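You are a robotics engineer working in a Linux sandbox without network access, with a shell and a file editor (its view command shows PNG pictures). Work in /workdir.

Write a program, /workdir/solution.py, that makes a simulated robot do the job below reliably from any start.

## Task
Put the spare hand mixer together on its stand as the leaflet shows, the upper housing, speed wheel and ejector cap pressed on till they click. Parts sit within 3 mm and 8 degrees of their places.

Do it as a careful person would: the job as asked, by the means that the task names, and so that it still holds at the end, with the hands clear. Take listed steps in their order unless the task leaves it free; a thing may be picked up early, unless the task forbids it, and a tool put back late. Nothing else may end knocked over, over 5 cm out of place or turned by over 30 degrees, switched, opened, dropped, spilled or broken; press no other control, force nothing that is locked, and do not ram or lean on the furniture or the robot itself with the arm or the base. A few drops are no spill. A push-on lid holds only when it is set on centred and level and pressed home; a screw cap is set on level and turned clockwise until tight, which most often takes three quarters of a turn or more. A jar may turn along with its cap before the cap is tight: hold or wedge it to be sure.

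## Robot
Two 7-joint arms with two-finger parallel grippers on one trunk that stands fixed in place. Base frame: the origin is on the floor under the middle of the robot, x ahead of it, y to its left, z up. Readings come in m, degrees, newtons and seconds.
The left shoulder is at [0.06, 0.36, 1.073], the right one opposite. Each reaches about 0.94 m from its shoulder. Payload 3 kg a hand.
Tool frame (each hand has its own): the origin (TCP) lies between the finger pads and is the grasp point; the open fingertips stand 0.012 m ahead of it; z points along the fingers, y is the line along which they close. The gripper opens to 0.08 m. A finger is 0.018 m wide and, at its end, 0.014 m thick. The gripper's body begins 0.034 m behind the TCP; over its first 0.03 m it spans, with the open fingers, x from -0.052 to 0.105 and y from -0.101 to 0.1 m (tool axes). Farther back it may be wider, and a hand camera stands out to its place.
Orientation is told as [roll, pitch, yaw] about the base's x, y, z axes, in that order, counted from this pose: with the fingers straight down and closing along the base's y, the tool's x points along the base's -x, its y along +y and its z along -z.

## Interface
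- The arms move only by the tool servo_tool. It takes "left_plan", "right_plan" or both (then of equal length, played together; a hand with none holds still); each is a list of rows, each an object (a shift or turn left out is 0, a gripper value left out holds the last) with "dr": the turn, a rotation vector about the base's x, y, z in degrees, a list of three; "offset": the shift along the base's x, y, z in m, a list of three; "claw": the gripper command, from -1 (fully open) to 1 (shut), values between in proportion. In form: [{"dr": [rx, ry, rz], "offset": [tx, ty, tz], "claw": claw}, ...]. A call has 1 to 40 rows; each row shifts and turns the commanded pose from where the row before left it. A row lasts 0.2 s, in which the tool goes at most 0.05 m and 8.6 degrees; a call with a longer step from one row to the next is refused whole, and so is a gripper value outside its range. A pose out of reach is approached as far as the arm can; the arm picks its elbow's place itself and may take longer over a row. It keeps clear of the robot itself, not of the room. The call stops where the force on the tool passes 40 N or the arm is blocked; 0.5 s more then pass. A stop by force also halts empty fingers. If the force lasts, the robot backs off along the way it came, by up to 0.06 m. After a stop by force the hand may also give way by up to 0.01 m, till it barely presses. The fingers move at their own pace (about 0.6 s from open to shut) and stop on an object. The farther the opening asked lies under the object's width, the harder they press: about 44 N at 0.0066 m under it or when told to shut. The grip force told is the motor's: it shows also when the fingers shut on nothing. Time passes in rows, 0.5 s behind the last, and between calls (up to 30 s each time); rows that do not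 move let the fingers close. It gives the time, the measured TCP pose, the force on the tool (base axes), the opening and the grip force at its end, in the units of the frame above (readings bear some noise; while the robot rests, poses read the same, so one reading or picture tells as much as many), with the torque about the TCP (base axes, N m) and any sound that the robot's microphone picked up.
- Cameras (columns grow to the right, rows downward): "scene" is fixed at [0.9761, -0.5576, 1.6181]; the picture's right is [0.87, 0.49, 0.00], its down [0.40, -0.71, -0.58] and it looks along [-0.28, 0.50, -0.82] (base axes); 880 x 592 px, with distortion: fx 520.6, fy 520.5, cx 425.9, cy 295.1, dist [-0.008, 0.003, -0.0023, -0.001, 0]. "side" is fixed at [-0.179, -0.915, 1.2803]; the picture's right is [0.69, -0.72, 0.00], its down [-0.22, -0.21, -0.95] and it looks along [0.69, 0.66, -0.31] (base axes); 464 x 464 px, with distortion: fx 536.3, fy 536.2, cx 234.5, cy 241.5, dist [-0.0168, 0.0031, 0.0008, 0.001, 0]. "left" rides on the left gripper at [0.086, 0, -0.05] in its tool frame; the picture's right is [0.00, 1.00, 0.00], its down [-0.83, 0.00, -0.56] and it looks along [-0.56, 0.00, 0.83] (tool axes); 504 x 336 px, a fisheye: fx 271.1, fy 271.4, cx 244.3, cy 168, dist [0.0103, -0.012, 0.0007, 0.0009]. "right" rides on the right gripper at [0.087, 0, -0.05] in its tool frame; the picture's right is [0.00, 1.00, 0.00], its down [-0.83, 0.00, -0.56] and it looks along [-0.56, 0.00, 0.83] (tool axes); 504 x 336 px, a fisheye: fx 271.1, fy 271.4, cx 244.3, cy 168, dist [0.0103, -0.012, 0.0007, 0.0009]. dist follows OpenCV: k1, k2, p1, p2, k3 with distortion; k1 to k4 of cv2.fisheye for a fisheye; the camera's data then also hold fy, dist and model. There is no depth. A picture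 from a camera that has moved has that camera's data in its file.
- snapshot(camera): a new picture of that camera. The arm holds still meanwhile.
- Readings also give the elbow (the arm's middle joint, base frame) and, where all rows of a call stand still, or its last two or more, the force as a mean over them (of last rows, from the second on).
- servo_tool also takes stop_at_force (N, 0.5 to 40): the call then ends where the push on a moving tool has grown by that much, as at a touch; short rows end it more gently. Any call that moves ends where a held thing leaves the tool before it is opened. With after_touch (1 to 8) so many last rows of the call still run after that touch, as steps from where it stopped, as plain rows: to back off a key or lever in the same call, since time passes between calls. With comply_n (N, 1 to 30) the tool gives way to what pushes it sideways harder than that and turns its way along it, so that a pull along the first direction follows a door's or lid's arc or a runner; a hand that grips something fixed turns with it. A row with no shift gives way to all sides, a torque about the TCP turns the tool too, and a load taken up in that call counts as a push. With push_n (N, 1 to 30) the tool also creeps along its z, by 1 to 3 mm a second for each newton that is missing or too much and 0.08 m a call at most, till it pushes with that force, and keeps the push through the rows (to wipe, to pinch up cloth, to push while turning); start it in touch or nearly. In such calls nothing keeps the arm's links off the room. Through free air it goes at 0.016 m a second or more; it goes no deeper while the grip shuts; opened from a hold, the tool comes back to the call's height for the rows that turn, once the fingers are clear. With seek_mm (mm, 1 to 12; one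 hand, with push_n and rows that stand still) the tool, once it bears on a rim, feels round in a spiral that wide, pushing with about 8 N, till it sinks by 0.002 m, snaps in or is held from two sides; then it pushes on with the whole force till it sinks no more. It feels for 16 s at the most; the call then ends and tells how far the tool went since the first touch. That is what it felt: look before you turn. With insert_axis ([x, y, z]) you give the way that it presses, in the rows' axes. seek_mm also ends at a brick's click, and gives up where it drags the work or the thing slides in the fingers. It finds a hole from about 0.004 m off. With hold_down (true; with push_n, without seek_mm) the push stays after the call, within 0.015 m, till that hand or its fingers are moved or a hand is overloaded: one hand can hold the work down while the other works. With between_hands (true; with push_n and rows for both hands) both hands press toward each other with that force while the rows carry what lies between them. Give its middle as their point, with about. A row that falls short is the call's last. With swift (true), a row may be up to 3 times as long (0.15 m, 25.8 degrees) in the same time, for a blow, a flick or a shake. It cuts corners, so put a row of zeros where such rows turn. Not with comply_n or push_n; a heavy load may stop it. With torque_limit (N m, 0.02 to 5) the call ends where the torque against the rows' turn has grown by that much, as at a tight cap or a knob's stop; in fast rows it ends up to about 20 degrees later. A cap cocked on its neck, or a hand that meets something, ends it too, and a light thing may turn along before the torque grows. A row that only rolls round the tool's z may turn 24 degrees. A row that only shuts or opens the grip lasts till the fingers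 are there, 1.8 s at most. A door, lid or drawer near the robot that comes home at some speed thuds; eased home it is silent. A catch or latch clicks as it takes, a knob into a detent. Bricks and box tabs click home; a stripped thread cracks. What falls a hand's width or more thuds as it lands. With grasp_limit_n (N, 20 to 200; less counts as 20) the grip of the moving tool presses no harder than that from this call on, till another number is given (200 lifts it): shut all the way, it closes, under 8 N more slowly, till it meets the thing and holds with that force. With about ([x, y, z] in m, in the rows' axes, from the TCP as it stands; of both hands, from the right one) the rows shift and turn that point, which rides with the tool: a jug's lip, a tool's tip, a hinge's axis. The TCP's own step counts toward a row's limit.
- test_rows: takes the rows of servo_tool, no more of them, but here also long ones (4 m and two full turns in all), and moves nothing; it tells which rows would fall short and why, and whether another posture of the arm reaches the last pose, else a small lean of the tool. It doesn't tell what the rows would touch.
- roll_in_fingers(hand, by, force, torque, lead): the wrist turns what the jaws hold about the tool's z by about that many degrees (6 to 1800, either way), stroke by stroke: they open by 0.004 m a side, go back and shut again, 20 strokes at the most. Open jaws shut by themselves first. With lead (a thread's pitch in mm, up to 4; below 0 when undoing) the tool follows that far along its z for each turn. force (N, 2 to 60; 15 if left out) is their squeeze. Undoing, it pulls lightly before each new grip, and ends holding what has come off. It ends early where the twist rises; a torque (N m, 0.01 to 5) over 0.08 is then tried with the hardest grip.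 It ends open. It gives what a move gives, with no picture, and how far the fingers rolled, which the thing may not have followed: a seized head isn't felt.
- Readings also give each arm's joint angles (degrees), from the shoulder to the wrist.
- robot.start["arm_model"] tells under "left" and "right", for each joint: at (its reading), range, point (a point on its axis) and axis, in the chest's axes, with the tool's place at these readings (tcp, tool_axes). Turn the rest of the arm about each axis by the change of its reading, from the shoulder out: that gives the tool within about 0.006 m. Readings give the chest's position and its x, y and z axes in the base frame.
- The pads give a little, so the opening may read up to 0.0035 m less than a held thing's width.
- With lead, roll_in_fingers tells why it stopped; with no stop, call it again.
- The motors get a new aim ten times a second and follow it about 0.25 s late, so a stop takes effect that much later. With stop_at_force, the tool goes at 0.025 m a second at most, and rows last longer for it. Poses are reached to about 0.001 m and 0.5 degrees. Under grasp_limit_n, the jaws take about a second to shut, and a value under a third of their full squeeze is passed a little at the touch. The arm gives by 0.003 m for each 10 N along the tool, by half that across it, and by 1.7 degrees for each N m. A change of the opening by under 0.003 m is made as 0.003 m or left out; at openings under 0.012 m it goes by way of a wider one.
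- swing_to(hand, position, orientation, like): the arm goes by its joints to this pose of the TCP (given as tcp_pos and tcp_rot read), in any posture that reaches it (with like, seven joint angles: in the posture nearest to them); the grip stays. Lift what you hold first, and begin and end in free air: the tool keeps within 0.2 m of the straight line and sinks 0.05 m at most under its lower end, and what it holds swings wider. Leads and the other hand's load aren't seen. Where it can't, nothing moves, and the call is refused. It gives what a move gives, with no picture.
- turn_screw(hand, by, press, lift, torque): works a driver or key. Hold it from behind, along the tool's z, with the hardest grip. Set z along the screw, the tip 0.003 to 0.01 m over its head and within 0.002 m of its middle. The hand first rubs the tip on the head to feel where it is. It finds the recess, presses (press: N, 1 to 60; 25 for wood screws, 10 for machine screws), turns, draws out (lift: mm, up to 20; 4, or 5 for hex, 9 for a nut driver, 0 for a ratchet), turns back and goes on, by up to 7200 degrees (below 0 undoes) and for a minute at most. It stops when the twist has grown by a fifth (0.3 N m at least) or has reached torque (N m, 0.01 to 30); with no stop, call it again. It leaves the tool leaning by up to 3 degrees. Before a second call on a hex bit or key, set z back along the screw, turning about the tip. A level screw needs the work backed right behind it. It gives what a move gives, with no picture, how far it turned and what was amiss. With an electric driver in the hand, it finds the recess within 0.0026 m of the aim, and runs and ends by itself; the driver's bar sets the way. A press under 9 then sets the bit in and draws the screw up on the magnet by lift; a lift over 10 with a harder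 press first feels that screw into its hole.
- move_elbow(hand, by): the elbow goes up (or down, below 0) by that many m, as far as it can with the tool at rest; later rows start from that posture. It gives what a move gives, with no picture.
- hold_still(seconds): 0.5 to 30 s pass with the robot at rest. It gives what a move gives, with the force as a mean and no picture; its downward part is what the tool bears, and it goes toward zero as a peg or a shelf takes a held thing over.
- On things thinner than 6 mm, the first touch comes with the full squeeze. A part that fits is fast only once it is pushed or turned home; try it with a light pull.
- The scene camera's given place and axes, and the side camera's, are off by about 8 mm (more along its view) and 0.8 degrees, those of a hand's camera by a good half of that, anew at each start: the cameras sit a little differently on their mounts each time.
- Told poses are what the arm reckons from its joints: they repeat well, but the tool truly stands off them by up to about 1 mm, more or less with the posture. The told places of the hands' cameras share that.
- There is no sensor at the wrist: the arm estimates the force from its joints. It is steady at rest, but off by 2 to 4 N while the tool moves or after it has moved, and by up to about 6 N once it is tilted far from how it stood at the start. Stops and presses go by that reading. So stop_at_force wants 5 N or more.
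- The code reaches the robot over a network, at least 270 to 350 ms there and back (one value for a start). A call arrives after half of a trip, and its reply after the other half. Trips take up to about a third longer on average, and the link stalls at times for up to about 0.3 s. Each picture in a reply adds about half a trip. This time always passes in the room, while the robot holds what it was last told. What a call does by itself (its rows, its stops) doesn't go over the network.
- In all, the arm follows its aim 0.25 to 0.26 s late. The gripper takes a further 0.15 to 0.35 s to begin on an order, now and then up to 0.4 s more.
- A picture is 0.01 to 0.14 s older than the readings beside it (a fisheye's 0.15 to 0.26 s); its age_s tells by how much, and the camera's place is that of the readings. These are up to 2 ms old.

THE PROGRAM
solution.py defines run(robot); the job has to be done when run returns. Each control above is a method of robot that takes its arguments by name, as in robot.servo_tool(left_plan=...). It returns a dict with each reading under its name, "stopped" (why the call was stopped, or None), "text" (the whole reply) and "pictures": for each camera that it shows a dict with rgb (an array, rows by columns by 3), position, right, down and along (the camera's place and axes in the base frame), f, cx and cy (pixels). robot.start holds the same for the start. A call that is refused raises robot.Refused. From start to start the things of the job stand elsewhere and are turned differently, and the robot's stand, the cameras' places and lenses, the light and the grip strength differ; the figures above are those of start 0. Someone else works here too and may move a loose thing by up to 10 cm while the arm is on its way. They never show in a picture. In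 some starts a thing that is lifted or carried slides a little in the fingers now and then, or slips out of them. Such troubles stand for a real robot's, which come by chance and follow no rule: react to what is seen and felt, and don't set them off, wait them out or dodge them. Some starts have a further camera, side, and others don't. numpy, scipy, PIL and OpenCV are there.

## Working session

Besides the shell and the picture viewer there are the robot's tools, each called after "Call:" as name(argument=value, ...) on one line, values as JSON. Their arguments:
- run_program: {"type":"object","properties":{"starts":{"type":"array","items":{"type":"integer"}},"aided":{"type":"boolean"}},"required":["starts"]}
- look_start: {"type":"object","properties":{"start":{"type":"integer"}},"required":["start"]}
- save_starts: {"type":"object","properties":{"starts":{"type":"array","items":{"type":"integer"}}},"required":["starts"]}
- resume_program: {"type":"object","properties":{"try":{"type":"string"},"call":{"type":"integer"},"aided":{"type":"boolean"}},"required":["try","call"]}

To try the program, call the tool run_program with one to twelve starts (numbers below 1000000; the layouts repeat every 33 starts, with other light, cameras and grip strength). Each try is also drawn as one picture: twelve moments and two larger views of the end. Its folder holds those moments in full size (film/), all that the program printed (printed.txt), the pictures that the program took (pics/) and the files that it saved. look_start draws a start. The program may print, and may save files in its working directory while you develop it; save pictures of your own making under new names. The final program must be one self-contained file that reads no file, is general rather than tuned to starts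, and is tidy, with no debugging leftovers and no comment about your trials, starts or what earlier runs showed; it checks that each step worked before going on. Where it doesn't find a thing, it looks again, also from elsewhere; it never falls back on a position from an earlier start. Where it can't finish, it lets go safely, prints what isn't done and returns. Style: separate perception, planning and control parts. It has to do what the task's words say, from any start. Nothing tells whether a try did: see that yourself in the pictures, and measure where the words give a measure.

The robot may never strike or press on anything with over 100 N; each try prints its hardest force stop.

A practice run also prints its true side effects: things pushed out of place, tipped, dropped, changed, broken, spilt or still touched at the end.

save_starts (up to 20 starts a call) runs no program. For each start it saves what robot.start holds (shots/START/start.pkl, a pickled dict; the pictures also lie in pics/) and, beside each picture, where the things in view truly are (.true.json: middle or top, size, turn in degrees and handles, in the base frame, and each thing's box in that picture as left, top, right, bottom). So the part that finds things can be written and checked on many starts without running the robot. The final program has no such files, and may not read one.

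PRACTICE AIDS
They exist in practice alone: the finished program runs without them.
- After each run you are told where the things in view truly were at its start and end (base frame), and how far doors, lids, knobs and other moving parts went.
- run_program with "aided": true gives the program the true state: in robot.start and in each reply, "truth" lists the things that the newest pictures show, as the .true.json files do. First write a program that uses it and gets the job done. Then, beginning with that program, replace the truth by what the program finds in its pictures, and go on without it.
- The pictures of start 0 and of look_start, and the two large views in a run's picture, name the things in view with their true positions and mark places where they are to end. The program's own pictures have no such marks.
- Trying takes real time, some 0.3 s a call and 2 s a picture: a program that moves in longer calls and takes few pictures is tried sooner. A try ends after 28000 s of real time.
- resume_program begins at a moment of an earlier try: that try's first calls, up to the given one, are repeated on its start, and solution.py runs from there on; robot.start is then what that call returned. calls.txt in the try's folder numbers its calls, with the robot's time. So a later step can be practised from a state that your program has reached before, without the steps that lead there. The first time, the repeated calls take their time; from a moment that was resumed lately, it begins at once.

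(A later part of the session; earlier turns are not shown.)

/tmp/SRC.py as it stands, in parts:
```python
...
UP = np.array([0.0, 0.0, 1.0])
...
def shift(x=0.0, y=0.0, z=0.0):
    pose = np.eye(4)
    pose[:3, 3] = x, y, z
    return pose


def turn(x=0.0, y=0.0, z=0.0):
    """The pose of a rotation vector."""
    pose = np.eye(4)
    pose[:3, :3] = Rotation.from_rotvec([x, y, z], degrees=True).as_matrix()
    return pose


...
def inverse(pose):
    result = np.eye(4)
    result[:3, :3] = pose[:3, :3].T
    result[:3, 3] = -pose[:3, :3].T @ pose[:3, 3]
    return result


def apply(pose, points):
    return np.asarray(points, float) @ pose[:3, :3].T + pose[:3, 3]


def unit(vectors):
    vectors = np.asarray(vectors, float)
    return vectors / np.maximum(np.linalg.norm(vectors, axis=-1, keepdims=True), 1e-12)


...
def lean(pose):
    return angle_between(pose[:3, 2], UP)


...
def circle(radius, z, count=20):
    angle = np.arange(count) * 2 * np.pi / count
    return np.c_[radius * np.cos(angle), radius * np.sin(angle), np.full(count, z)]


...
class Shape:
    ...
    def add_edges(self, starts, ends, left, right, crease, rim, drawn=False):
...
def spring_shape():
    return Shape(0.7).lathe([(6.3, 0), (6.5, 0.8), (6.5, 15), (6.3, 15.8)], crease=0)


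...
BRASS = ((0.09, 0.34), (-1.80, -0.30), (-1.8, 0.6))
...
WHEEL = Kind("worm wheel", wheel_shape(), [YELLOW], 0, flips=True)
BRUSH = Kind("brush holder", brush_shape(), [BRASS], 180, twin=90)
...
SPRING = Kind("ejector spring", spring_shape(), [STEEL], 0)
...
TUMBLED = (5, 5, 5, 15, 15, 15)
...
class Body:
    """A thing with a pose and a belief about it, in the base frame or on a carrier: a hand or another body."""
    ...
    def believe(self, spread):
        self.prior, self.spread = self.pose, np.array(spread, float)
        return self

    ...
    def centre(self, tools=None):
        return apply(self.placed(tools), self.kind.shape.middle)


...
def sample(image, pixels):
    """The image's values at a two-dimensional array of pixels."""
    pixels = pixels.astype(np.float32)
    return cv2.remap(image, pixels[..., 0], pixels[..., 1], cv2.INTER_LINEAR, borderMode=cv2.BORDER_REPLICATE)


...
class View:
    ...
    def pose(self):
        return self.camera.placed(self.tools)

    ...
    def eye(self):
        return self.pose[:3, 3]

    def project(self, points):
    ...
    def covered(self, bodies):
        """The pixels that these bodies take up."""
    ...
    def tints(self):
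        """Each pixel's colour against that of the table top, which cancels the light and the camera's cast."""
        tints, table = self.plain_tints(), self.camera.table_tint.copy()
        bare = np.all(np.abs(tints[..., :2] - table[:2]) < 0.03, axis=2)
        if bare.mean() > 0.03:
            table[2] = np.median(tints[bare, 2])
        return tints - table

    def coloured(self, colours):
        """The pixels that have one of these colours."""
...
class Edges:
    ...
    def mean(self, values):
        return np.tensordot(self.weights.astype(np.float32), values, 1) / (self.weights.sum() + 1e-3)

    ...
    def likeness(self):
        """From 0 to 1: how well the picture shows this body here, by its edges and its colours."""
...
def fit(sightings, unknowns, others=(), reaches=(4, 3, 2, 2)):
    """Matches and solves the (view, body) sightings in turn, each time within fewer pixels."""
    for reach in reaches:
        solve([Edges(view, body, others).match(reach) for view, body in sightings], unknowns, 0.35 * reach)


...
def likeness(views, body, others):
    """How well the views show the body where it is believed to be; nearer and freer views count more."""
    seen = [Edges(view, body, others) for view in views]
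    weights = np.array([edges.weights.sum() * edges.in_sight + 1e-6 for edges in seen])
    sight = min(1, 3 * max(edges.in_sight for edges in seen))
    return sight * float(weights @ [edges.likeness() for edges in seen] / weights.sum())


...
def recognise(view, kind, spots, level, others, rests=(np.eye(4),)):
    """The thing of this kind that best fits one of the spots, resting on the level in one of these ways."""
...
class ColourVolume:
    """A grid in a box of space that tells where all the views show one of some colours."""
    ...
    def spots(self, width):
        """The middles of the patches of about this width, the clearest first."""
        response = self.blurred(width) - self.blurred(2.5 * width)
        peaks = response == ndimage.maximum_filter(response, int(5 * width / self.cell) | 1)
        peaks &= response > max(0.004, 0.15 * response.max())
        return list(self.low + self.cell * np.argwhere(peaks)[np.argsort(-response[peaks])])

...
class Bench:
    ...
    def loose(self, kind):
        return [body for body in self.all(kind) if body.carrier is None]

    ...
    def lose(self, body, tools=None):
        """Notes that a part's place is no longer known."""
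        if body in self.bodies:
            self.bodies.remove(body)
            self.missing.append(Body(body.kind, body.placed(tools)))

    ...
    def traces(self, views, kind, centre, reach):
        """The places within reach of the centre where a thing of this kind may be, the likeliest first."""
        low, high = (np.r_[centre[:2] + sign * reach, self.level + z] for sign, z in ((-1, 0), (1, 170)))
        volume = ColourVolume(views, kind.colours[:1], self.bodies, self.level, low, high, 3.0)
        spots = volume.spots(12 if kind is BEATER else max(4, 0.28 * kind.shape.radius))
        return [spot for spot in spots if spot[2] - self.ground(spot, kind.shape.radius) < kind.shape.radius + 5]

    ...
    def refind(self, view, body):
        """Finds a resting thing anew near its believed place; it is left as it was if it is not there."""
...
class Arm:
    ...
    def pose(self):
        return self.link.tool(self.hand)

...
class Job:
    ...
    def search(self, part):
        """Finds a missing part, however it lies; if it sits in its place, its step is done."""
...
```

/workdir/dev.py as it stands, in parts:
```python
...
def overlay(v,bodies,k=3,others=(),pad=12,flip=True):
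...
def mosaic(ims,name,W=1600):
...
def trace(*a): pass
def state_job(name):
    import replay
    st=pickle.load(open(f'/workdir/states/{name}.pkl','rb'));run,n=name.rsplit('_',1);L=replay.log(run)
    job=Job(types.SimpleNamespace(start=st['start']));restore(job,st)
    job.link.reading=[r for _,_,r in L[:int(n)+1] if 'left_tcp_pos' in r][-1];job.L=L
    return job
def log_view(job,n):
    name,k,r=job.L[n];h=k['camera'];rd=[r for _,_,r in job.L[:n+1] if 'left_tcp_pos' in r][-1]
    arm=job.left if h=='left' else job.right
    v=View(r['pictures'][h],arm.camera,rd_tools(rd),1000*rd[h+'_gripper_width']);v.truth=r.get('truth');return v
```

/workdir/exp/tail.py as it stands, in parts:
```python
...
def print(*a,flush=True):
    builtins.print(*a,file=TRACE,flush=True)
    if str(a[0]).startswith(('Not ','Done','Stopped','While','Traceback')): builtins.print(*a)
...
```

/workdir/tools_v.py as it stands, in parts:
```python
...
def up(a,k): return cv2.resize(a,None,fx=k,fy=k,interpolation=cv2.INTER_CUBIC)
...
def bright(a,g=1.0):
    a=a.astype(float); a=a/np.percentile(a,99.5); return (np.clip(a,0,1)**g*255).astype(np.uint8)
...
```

View /workdir/view/a.png

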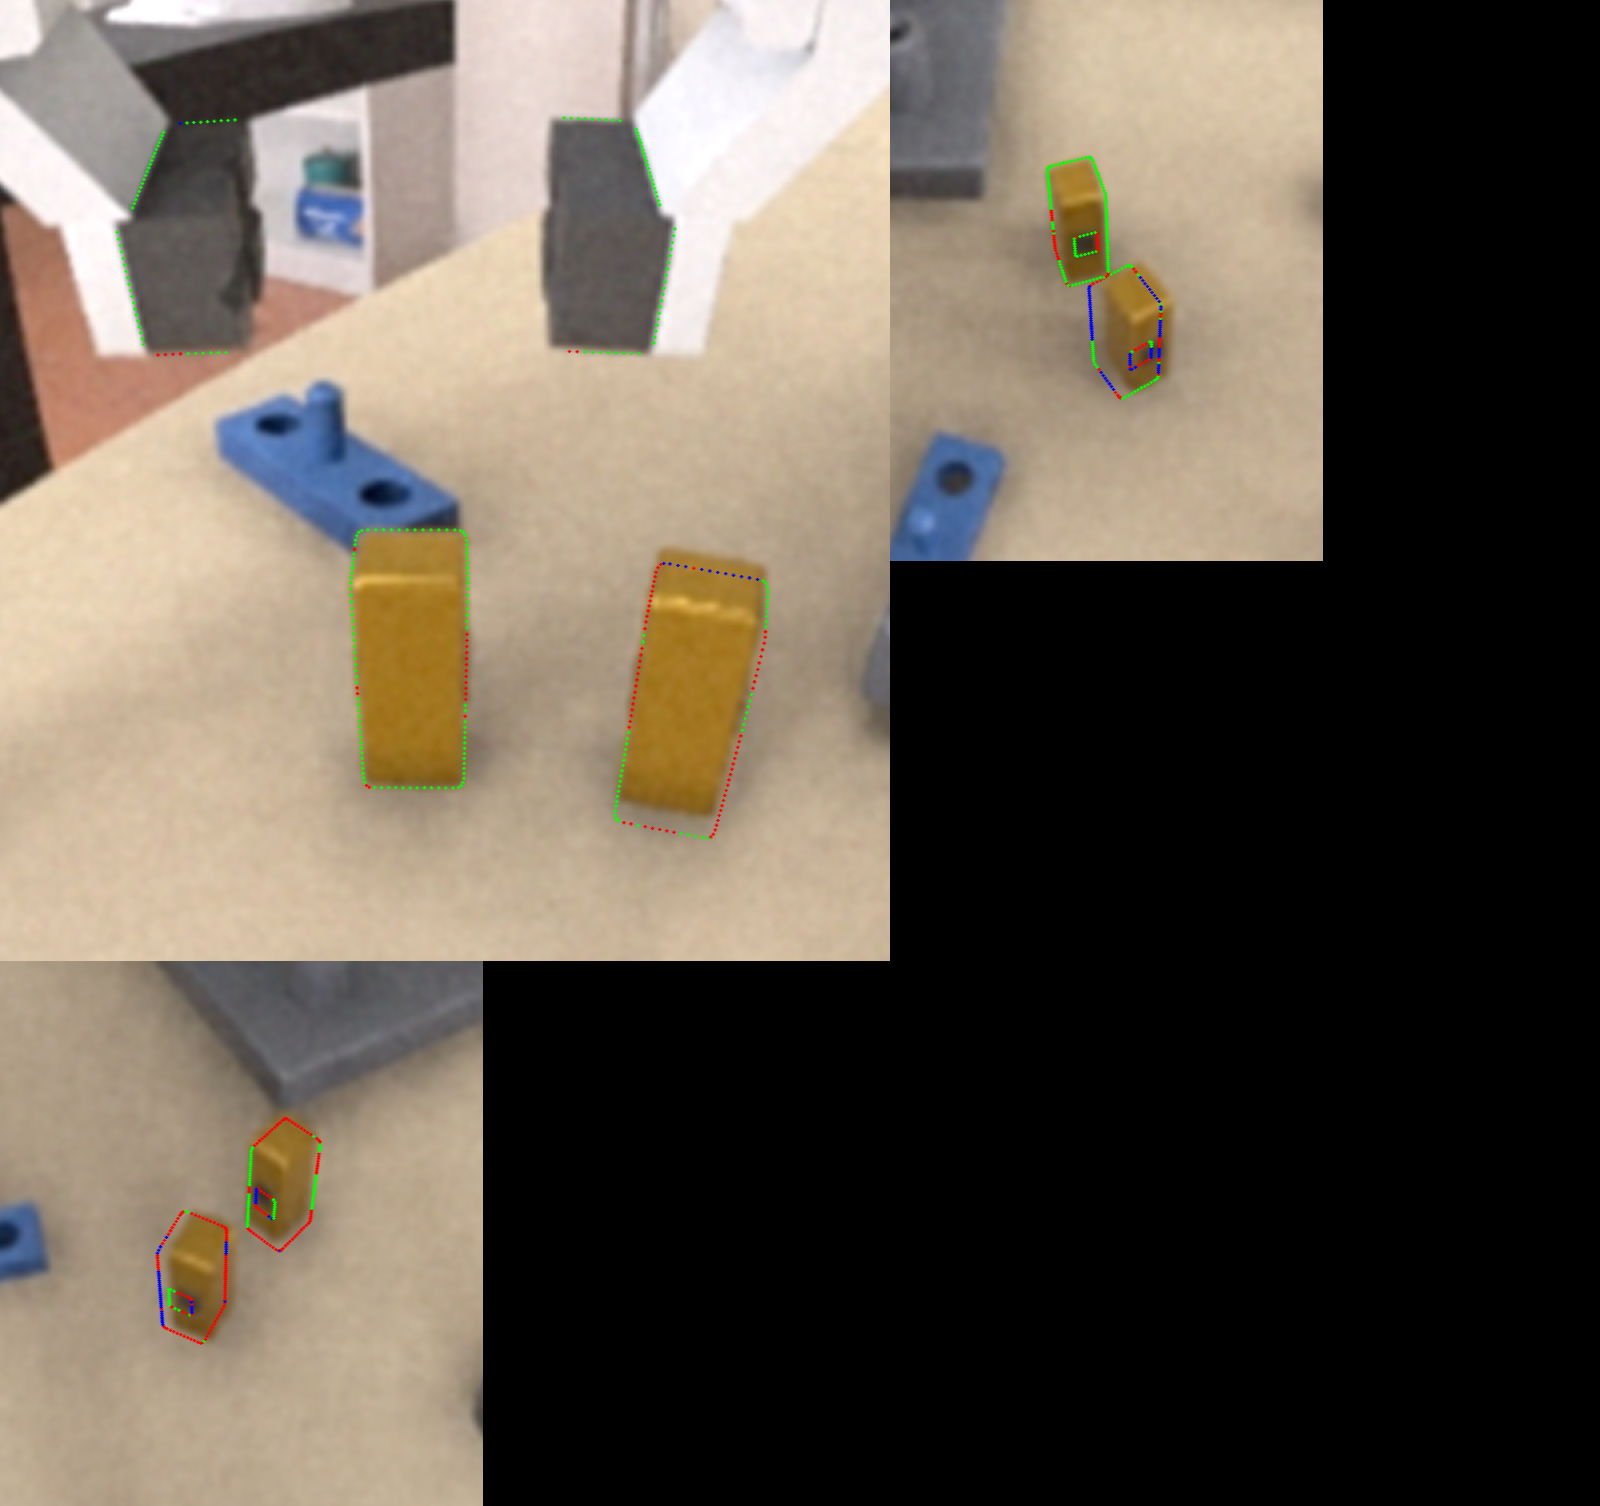

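```bash
cd /workdir && export OMP_NUM_THREADS=1 OPENBLAS_NUM_THREADS=1; cat > t7.py <<'E'
from dev import *
job=state_job('022_start102_90');B=job.bench
b=B.loose(BRUSH)[0];B.lose(b)
V=[log_view(job,i) for i in (96,98,100)]
ims=[]
for v in V:
    m=v.covered([b])>0
    print(np.percentile(v.tints[m],[10,50,90],axis=0).T.round(2).tolist(),v.coloured([BRASS])[m].mean(),v.eye.round())
    print([o.kind.name for o in B.bodies if np.sum(v.covered([o])*(v.coloured([BRASS])-.25))>0])
    im=bright(v.smooth,.8).copy();im[v.coloured([BRASS])>0]=(255,0,255);ims.append(im[::-1,::-1])
print(B.traces(V,BRUSH,b.centre()[:2],200))
mosaic(ims,'a')
E
python t7.py
```

```text
[[0.03, 0.2, 0.24], [-0.97, -0.52, -0.02], [-0.96, -0.66, -0.45]] 0.6614173 [ 516. -279.  987.]
['brush holder']
[[0.03, 0.19, 0.24], [-1.0, -0.58, -0.03], [-0.94, -0.65, -0.29]] 0.7 [ 589. -398.  987.]
['brush holder']
[[0.02, 0.18, 0.21], [-0.91, -0.45, -0.02], [-0.73, -0.47, -0.35]] 0.62606233 [ 616. -215. 1014.]
['brush holder']
[]
```

```bash
cd /workdir && export OMP_NUM_THREADS=1 OPENBLAS_NUM_THREADS=1; cat >> t7.py <<'E'
c=b.centre()[:2];low,high=(np.r_[c+s*200,B.level+z] for s,z in((-1,0),(1,170)))
vol=ColourVolume(V,[BRASS],B.bodies,B.level,low,high,3.0)
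print(np.array(vol.spots(5.6)),BRUSH.shape.radius,vol.values.max(),(vol.values>.5).sum())
i=np.argwhere(vol.values>.5);P=vol.low+3*i;print(P.min(0),P.max(0),np.histogram(P[:,2],8))
E
python t7.py | tail -5
```

```text
['brush holder']
[]
[[ 656.   -277.26  767.  ]
 [ 647.   -265.26  815.  ]] 19.61887101746683 1.0 272
[ 650.   -286.26  740.  ] [785.   -76.26 809.  ] (array([33, 48, 63, 67, 48, 11,  0,  2]), array([740.  , 748.62, 757.25, 765.88, 774.5 , 783.12, 791.75, 800.38, 809.  ]))
```

View /workdir/view/a.png

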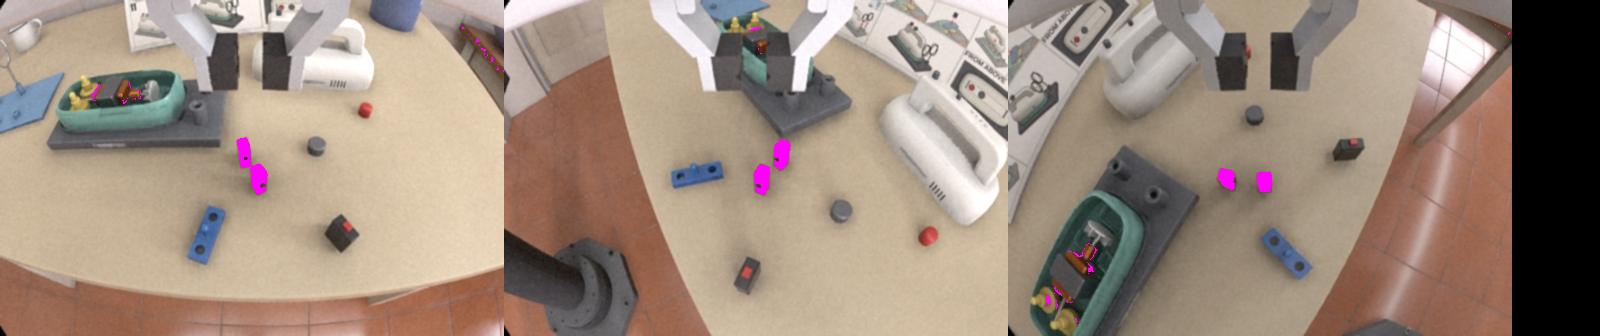

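```bash
cd /workdir && export OMP_NUM_THREADS=1 OPENBLAS_NUM_THREADS=1; cat > t7.py <<'E'
from dev import *
job=state_job('022_start123_206');B=job.bench
b=B.loose(SPRING)[0]
ims=[]
def crop(v,c,r=22,k=6):
    p=v.project(c).round().astype(int);a=bright(v.smooth,.8)[max(p[1]-r,0):p[1]+r,max(p[0]-r,0):p[0]+r];return up(np.ascontiguousarray(a[::-1,::-1]),k)
def rawcrop(n,c,r=22,k=6):
    v=log_view(job,n);rgb=job.L[n][2]['pictures'][job.L[n][1]['camera']]['rgb']
    p=v.project(c).round().astype(int);a=bright(rgb,.8)[max(p[1]-r,0):p[1]+r,max(p[0]-r,0):p[0]+r];return up(np.ascontiguousarray(a[::-1,::-1]),k)
for n,(nm,k,r) in enumerate(job.L):
    if nm=='snapshot' and n in(186,191,202,204,206,208,221,223,225,228,242,244,246,248):
        t=[t for t in r['truth'] if 'spring' in t['name']]
        if t: ims.append(rawcrop(n,1000*np.array(t[0]['centre']),33,4));print(n,t[0]['centre'],t[0]['yaw'],t[0].get('tilt'),t[0].get('size'))
mosaic(ims,'a',1320)
E
python t7.py
```

```text
186 [0.766, 0.268, 0.756] -65.0 0 [0.013, 0.013, 0.016]
191 [0.766, 0.269, 0.757] -66.0 0 [0.013, 0.013, 0.016]
202 [0.739, 0.183, 0.746] 17.0 90 [0.013, 0.013, 0.016]
204 [0.739, 0.183, 0.746] 17.0 90 [0.013, 0.013, 0.016]
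206 [0.739, 0.183, 0.746] 17.0 90 [0.013, 0.013, 0.016]
208 [0.739, 0.183, 0.746] 17.0 90 [0.013, 0.013, 0.016]
221 [0.739, 0.182, 0.746] 12.0 90 [0.013, 0.013, 0.016]
223 [0.739, 0.182, 0.746] 12.0 90 [0.013, 0.013, 0.016]
225 [0.739, 0.182, 0.746] 12.0 90 [0.013, 0.013, 0.016]
228 [0.739, 0.182, 0.746] 12.0 90 [0.013, 0.013, 0.016]
246 [0.741, 0.18, 0.746] 13.0 90 [0.013, 0.013, 0.016]
248 [0.741, 0.18, 0.746] 13.0 90 [0.013, 0.013, 0.016]
```

View /workdir/view/a.png

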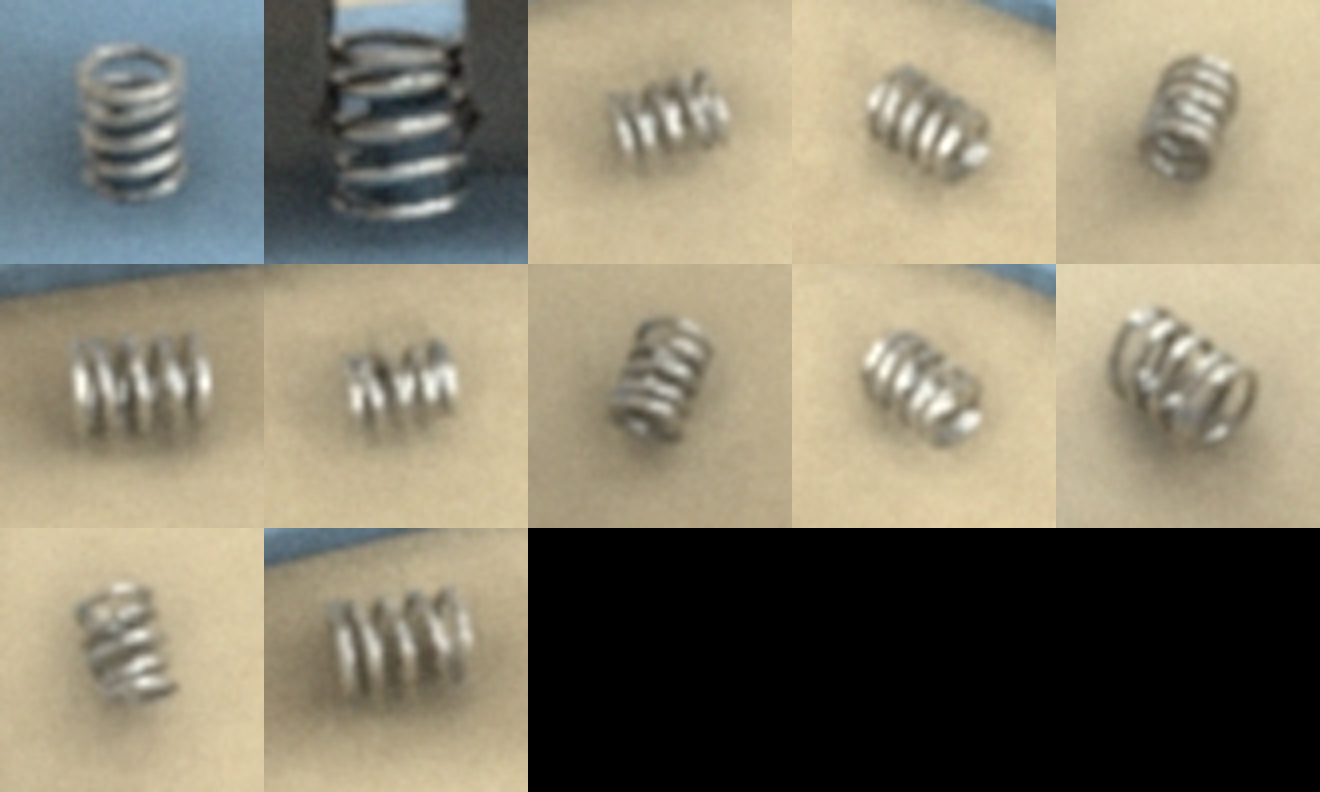

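```bash
cd /workdir && export OMP_NUM_THREADS=1 OPENBLAS_NUM_THREADS=1; sed -n 1,158p src/b_mesh.py | grep -v "^$" | sed -n 20,140p; ls states; ls *.py
```

```text
    c, s = np.cos(angle), np.sin(angle)
    radius = (np.abs(c) ** power + np.abs(s) ** power) ** (-1 / power)
    return np.c_[a * radius * c, b * radius * s, np.full(count, z)]
def thinned(points, cell):
    """The first of the points in each cell of a grid."""
    return points[np.unique(np.round(points / cell), axis=0, return_index=True)[1]]
class Shape:
    """A surface of quadrilaterals, with points along the edges that a camera may see."""
    SHARP = np.cos(np.radians(50))
    def __init__(self, spacing=1.5):
        self.spacing = spacing
        self.quads = np.zeros((0, 4, 3))
        self.samples = np.zeros((0, 14))    # point, tangent, both faces' normals, crease and rim weight
        self.solids = []                    # the corners of each piece
    def loft(self, rings, at=np.eye(4), caps=(True, True), crease=1.0, rim=1.0):
        """Adds the skin over anticlockwise rings, listed up the outside and down the inside."""
        rings = apply(at, np.array(rings))
        after = np.roll(rings, -1, axis=1)
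        quads = np.stack([rings[:-1], after[:-1], after[1:], rings[1:]], axis=2)
        normals = unit(np.cross(quads[:, :, 2] - quads[:, :, 0], quads[:, :, 3] - quads[:, :, 1]))
        axis = np.tile(at[:3, 2], (1, rings.shape[1], 1))
        below = np.concatenate([-axis if caps[0] else normals[:1], normals])
        above = np.concatenate([normals, axis if caps[1] else normals[-1:]])
        self.add_edges(rings, after, below, above, crease, rim)
        self.add_edges(rings[:-1], rings[1:], np.roll(normals, 1, axis=1), normals, crease, rim)
        faces = [self.quads, quads.reshape(-1, 4, 3)]
        for ring, capped in zip((rings[0][::-1], rings[-1]), caps):
            if capped:
                faces.append(np.array([ring[[i, i + 1, -i - 2, -i - 1]] for i in range(len(ring) // 2 - 1)]))
        self.quads = np.concatenate(faces)
        self.solids.append(rings.reshape(-1, 3))
        return self
    def lathe(self, profile, at=np.eye(4), count=20, **options):
        return self.loft([circle(radius, z, count) for radius, z in profile], at, **options)
    def box(self, length, width, low, high, at=np.eye(4), fillet=0.0, **options):
        if fillet == 0:
            return self.loft([rectangle(length, width, z) for z in (low, high)], at, **options)
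        steps = [(1.0, 0.0), (0.293, 0.293), (0.0, 1.0)]
        levels = [(inset, low + rise * fillet) for inset, rise in steps]
        levels += [(inset, high - rise * fillet) for inset, rise in steps[::-1]]
        return self.loft([rectangle(length - 2 * fillet * inset, width - 2 * fillet * inset, z,
                                    fillet * (1.01 - inset)) for inset, z in levels], at, **options)
    def outline(self, ring, at=np.eye(4), weight=1.0):
        """Adds a closed line that is drawn on a face whose normal is the z axis of at."""
        ring = apply(at, ring)
        normal = np.tile(at[:3, 2], (len(ring), 1))
        self.add_edges(ring, np.roll(ring, -1, axis=0), normal, normal, weight, 0.0, drawn=True)
        return self
    def line(self, start, end, normal, weight=1.0):
        """Adds a straight line that is drawn on a face with this normal."""
        start, end, normal = (np.array(v, float) for v in (start, end, normal))
        self.add_edges(start, end, normal, normal, weight, 0.0, drawn=True)
        return self
    def add_edges(self, starts, ends, left, right, crease, rim, drawn=False):
        starts, ends, left, right = (v.reshape(-1, 3) for v in (starts, ends, left, right))
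        sharp = drawn | (np.sum(left * right, axis=1) < self.SHARP)
        counts = np.maximum(1, np.round(np.linalg.norm(ends - starts, axis=1) / self.spacing)).astype(int)
        edge = np.repeat(np.arange(len(counts)), counts)
        along = (np.arange(len(edge)) - np.repeat(np.cumsum(counts) - counts, counts) + 0.5) / counts[edge]
        span = (ends - starts)[edge]
        share = np.minimum(1, np.linalg.norm(span, axis=1) / counts[edge] / self.spacing)
        self.samples = np.concatenate([self.samples, np.c_[
            starts[edge] + along[:, None] * span, unit(span), left[edge], right[edge],
            crease * sharp[edge] * share, rim * share]])
    @cached_property
    def cloud(self):
        """Points on the surface: close together along the edges, wider apart on the faces."""
        points = [self.samples[:, :3], *self.solids]
        for a, b, c, d in self.quads:
            u, v = (np.linspace(0, 1, int(np.linalg.norm(side) / self.spacing / 3) + 2)[1:-1] for side in (b - a, d - a))
            near, far = a + np.outer(u, b - a), d + np.outer(u, c - d)
            points.append((near + v[:, None, None] * (far - near)).reshape(-1, 3))
        points = np.concatenate(points)
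        return thinned(points[np.argsort(-points[:, 2])], 2.5)
    @cached_property
    def bounds(self):
        corners = np.concatenate(self.solids)
        return np.array([corners.min(axis=0), corners.max(axis=0)])
    @cached_property
    def middle(self):
        return self.bounds.mean(axis=0)
    @cached_property
    def radius(self):
        return np.linalg.norm(self.cloud - self.middle, axis=1).max()
    def spans(self, point):
        """Tells whether the point lies over or under this shape."""
        return bool(np.all((point[:2] > self.bounds[0, :2]) & (point[:2] < self.bounds[1, :2])))
    def edges_seen_from(self, eye):
        """Points, tangents, weights and outward directions (zero at creases) of edges that face the eye."""
        point, tangent, left, right = (self.samples[:, i:i + 3] for i in (0, 3, 6, 9))
        a, b = (np.sum(normal * (eye - point), axis=1) > 0 for normal in (left, right))
        weight = np.where(a != b, self.samples[:, 13], self.samples[:, 12] * a)
        keep = weight > 0
        return point[keep], tangent[keep], weight[keep], ((left + right) * (a != b)[:, None])[keep]
    def hides(self, eye, points, slack=0.6):
        """Tells for each point whether this shape lies between it and the eye."""
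        reach = np.linalg.norm(points - eye, axis=1)
        rays = ((points - eye) / reach[:, None]).astype(np.float32)
        if not np.any(np.linalg.norm(np.cross(rays, self.middle - eye), axis=1) < self.radius):
            return np.zeros(len(points), bool)
        quads = self.quads - eye
        normal = np.cross(quads[:, 2] - quads[:, 0], quads[:, 3] - quads[:, 1])
        height = np.sum(normal * quads.mean(axis=1), axis=1)
        quads, normal, height = quads[height < 0], normal[height < 0], height[height < 0]
        sides = np.cross(quads, np.roll(quads, -1, axis=1)).astype(np.float32)
        inside = rays @ sides[:, 0].T <= 0
        for side in (1, 2, 3):
            inside &= rays @ sides[:, side].T <= 0
        ray, face = np.nonzero(inside)
        slope = np.sum(rays[ray] * normal[face], axis=1)
        hit = (slope < 0) & (height[face] > slope * (reach[ray] - slack))
        return np.bincount(ray[hit], minlength=len(points)) > 0
014_start0_217.pkl
014_start0_228.pkl
016_start1.seats
016_start10.seats
016_start10_287.pkl
016_start2.seats
016_start25.seats
016_start25_221.pkl
016_start25_287.pkl
016_start3.seats
016_start3_119.pkl
016_start5.seats
016_start7.seats
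016_start9.seats
016_start9_226.pkl
020_start2_68.pkl
020_start5_34.pkl
022_start102_90.pkl
022_start123_206.pkl
cap.py
dev.py
ed.py
kin.py
p1.py
p2.py
q1.py
r1.py
r2.py
replay.py
s1.py
solution.py
t1.py
t2.py
t3.py
t4.py
t5.py
t6.py
t7.py
tools_v.py
xlib.py
```

```bash
cd /workdir && export OMP_NUM_THREADS=1 OPENBLAS_NUM_THREADS=1; cat > t8.py <<'E'
from dev import *
job=state_job('022_start123_206');B=job.bench
b=B.loose(SPRING)[0];B.lose(b)
def ribbing(v,pose):
    a=np.radians(np.arange(0,360,15));z=np.arange(1.5,15,1.)
    P=np.array([[6.3*np.cos(t),6.3*np.sin(t),h] for t in a for h in z]);N=unit(P*[1,1,0]);T=np.cross(UP,N)
    keep=np.sum(N*unit(apply(inverse(pose),v.eye)-P),axis=1)>0.15
    if keep.sum()<5: return .5
    P,T=P[keep],T[keep];px=v.project(apply(pose,P));al=unit(v.project(apply(pose,P+.3*T))-px);ac=al[:,::-1]*[1,-1]
    e=[np.sum((sample(v.smooth,(px+.7*d)[None])-sample(v.smooth,(px-.7*d)[None]))**2) for d in (ac,al)]
    return e[0]/sum(e)
for tri in ((202,204,206),(221,223,225),(242,244,246)):
    V=[log_view(job,n) for n in tri];t=[t for v in V for t in v.truth if 'spring' in t['name']][0];c=1000*np.array(t['centre'])
    print(t['yaw'],'upright',[round(ribbing(v,shift(c[0],c[1],740)),2) for v in V])
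    for yaw in range(0,180,20):
        p=shift(c[0],c[1],746.5)@turn(z=yaw)@turn(y=90)@shift(z=-7.9);bb=Body(SPRING,p,spread=(5,5,.3,1,1,10))
        r=[ribbing(v,p) for v in V];fit([(v,bb) for v in V],[bb],B.bodies,(3,2,2))
        print(yaw,np.round(r,2),round(np.mean(r),2),'fit',round(likeness(V,bb,B.bodies),2),(bb.centre()-c).round(1),round(np.degrees(np.arctan2(bb.pose[1,2],bb.pose[0,2]))))
v=log_view(job,186);print('standing',ribbing(v,shift(767.8,268,748)))
E
python t8.py
```

```text
17.0 upright [np.float32(0.53), np.float32(0.57), np.float32(0.61)]
0 [0.33 0.53 0.46] 0.44 fit 0.38 [0.5 0.3 0.6] -2
20 [0.33 0.44 0.54] 0.44 fit 0.43 [ 0.8 -0.2  0.4] 17
40 [0.38 0.47 0.52] 0.46 fit 0.39 [ 0.3 -0.5  0.5] 36
60 [0.54 0.49 0.58] 0.54 fit 0.38 [0.1 0.  0.5] 64
80 [0.65 0.55 0.64] 0.61 fit 0.47 [-0.3 -0.2  0.5] 84
100 [0.71 0.66 0.69] 0.69 fit 0.58 [ 0.4 -0.2  0.6] 104
120 [0.71 0.68 0.62] 0.67 fit 0.49 [0.3 0.3 0.4] 115
140 [0.61 0.61 0.55] 0.59 fit 0.39 [ 0.6 -0.6  0.4] 138
160 [0.43 0.6  0.45] 0.5 fit 0.39 [ 0.5 -0.1  0.5] 162
12.0 upright [np.float32(0.35), np.float32(0.66), np.float32(0.57)]
0 [0.35 0.29 0.51] 0.38 fit 0.39 [-0.3 -0.1  0.6] 4
20 [0.38 0.33 0.42] 0.38 fit 0.43 [0.7 0.  0.4] 16
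40 [0.46 0.48 0.41] 0.45 fit 0.37 [0.2 0.1 0.6] 42
60 [0.58 0.57 0.53] 0.56 fit 0.41 [ 0.3 -0.2  0.6] 60
80 [0.64 0.68 0.51] 0.61 fit 0.5 [-0.6 -0.7  0.5] 87
100 [0.65 0.75 0.54] 0.65 fit 0.56 [ 0.3 -0.3  0.5] 100
120 [0.64 0.68 0.52] 0.61 fit 0.46 [-0.1 -0.6  0.5] 116
140 [0.53 0.53 0.53] 0.53 fit 0.36 [ 0.2 -0.5  0.6] 141
160 [0.46 0.33 0.54] 0.44 fit 0.41 [ 0.3 -0.4  0.5] 159Traceback (most recent call last):
  File "/workdir/t8.py", line 13, in <module>
    V=[log_view(job,n) for n in tri];t=[t for v in V for t in v.truth if 'spring' in t['name']][0];c=1000*np.array(t['centre'])
       ~~~~~~~~^^^^^^^
  File "/workdir/dev.py", line 69, in log_view
    name,k,r=job.L[n];h=k['camera'];rd=[r for _,_,r in job.L[:n+1] if 'left_tcp_pos' in r][-1]
                        ~^^^^^^^^^^
KeyError: 'camera'
```

```bash
cd /workdir && export OMP_NUM_THREADS=1 OPENBLAS_NUM_THREADS=1; (for r in 021_start2 022_start105 022_start112 022_start123; do python replay.py $r 12; done & for r in 021_start5 022_start102 022_start107 022_start122; do python replay.py $r 12; done; wait) | tr '\n' ' '; cat > t8.py <<'E'
from dev import *
import re
def rings(w,off):
    s=spring_shape()
    for z in np.linspace(.75,15.05,5):
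        for d in (-off,off):
            if 0.3<z+d<15.5:
                c=circle(6.4,z+d,20);n=unit((c+np.roll(c,-1,0))*[1,1,0]);s.add_edges(c,np.roll(c,-1,axis=0),n,n,w,0.,drawn=True)
    return s
ims=[]
for name,shape in (('plain',spring_shape()),('r.3',rings(.3,.8)),('r.6',rings(.6,.8)),('r.6b',rings(.6,.6))):
    SPRING.shape=shape;print('==',name)
    job=state_job('022_start123_206');B=job.bench;B.lose(B.loose(SPRING)[0])
    for tri in ((202,204,206),(221,223,225),(302,304,306)):
        V=[log_view(job,n) for n in tri];t=[t for v in V for t in v.truth if 'spring' in t['name']][0];c=1000*np.array(t['centre'])
        out=[]
        for rest in (np.eye(4),shift(z=6.5)@turn(y=90)):
            for v in V:
                g=recognise(v,SPRING,[c+[2,-2,0]],740,B.bodies,[rest])
                if g:
                    g.believe(TUMBLED);fit([(v,g) for v in V],[g],B.bodies,(4,3,2));out.append((round(likeness(V,g,B.bodies),2),round(lean(g.pose)),round(np.degrees(np.arctan2(g.pose[1,2],g.pose[0,2])))%180))
        print(t['yaw']+90,out)
    E=[]
    for r in '021_start2 022_start105 022_start112 022_start123 021_start5 022_start107 022_start122'.split():
        job=state_job(r+'_12');tr=open(f'runs/{r}/trace.txt').read().split('== ejector spring')[1]
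        n=int(re.search(r'\[(\d+)\] pre',tr)[1]);v=log_view(job,n);b=job.bench.loose(SPRING)[0];b.pose=shift(2,-2)@b.pose;job.bench.bodies[:]=[x for x in job.bench.bodies if x.kind is not WHEEL]
        job.bench.refind(v,b);c=1000*np.array([t for t in v.truth if 'spring' in t['name']][0]['centre']);E.append([*(b.centre()-c)[:2],job.bench.dbg[0]])
        if name=='r.6': ims.append(overlay(v,[b],6))
    print(np.array(E).T.round(2))
mosaic(ims,'a')
E
python t8.py
```

```text
saved 0 [None, None] saved 0 [None, None] saved 0 [None, None] saved 0 [None, None] saved 0 [None, None] saved 0 [None, None] saved 0 [None, None] saved 0 [None, None] == plain
107.0 [(0.39, 1, 40), (0.44, 3, 117), (0.45, 5, 118), (0.63, 96, 108), (0.6, 91, 105), (0.56, 91, 105)]
102.0 [(0.44, 3, 21), (0.48, 5, 107), (0.49, 2, 19), (0.57, 90, 102), (0.58, 91, 102), (0.6, 96, 99)]
90.0 [(0.42, 3, 36), (0.51, 3, 132), (0.49, 4, 87), (0.48, 93, 162), (0.62, 88, 92), (0.64, 88, 92)]
[[ 0.66 -0.03  0.52  1.78  0.27  0.61  1.22]
 [ 0.51 -0.3  -0.58 -0.19 -1.69  0.19 -0.15]
 [ 0.51  0.53  0.57  0.53  0.64  0.59  0.59]]
== r.3
107.0 [(0.38, 2, 19), (0.42, 3, 128), (0.45, 3, 148), (0.59, 93, 104), (0.58, 91, 105), (0.58, 93, 105)]
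102.0 [(0.45, 5, 156), (0.45, 3, 92), (0.45, 3, 68), (0.61, 92, 102), (0.61, 88, 102), (0.6, 96, 98)]
90.0 [(0.42, 2, 22), (0.44, 2, 61), (0.46, 5, 68), (0.58, 91, 96), (0.61, 86, 93), (0.62, 92, 92)]
[[ 0.67 -0.11  0.56  1.51 -0.04  0.67  1.26]
 [ 0.63 -0.21 -0.57 -0.17 -1.56  0.19 -0.15]
 [ 0.54  0.58  0.58  0.54  0.64  0.62  0.59]]
== r.6
107.0 [(0.44, 3, 5), (0.4, 3, 124), (0.44, 3, 155), (0.59, 92, 103), (0.56, 89, 107), (0.61, 93, 105)]
102.0 [(0.35, 6, 179), (0.46, 3, 105), (0.44, 3, 61), (0.62, 92, 102), (0.6, 93, 99), (0.59, 92, 105)]
90.0 [(0.42, 1, 170), (0.42, 1, 59), (0.44, 5, 68), (0.54, 90, 99), (0.61, 86, 93), (0.63, 92, 92)]
[[ 0.62 -0.17  0.51  1.4   1.22  2.76  1.46]
 [ 0.62 -0.11 -0.62 -0.13 -2.58  0.14 -0.1 ]
 [ 0.56  0.6   0.6   0.54  0.62  0.61  0.59]]
== r.6b
107.0 [(0.43, 2, 6), (0.4, 3, 139), (0.45, 2, 149), (0.59, 92, 103), (0.57, 89, 107), (0.57, 93, 104)]
102.0 [(0.43, 2, 56), (0.46, 3, 92), (0.44, 3, 48), (0.61, 89, 102), (0.6, 89, 101), (0.57, 92, 102)]
90.0 [(0.43, 1, 70), (0.43, 1, 85), (0.44, 5, 58), (0.57, 92, 97), (0.59, 93, 93), (0.62, 91, 91)]
[[ 2.24  0.08  0.53  2.7   1.29  2.72  1.72]
 [-0.57 -0.39 -0.74 -0.09 -2.63  0.16  0.01]
 [ 0.55  0.57  0.58  0.55  0.64  0.62  0.57]]
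```

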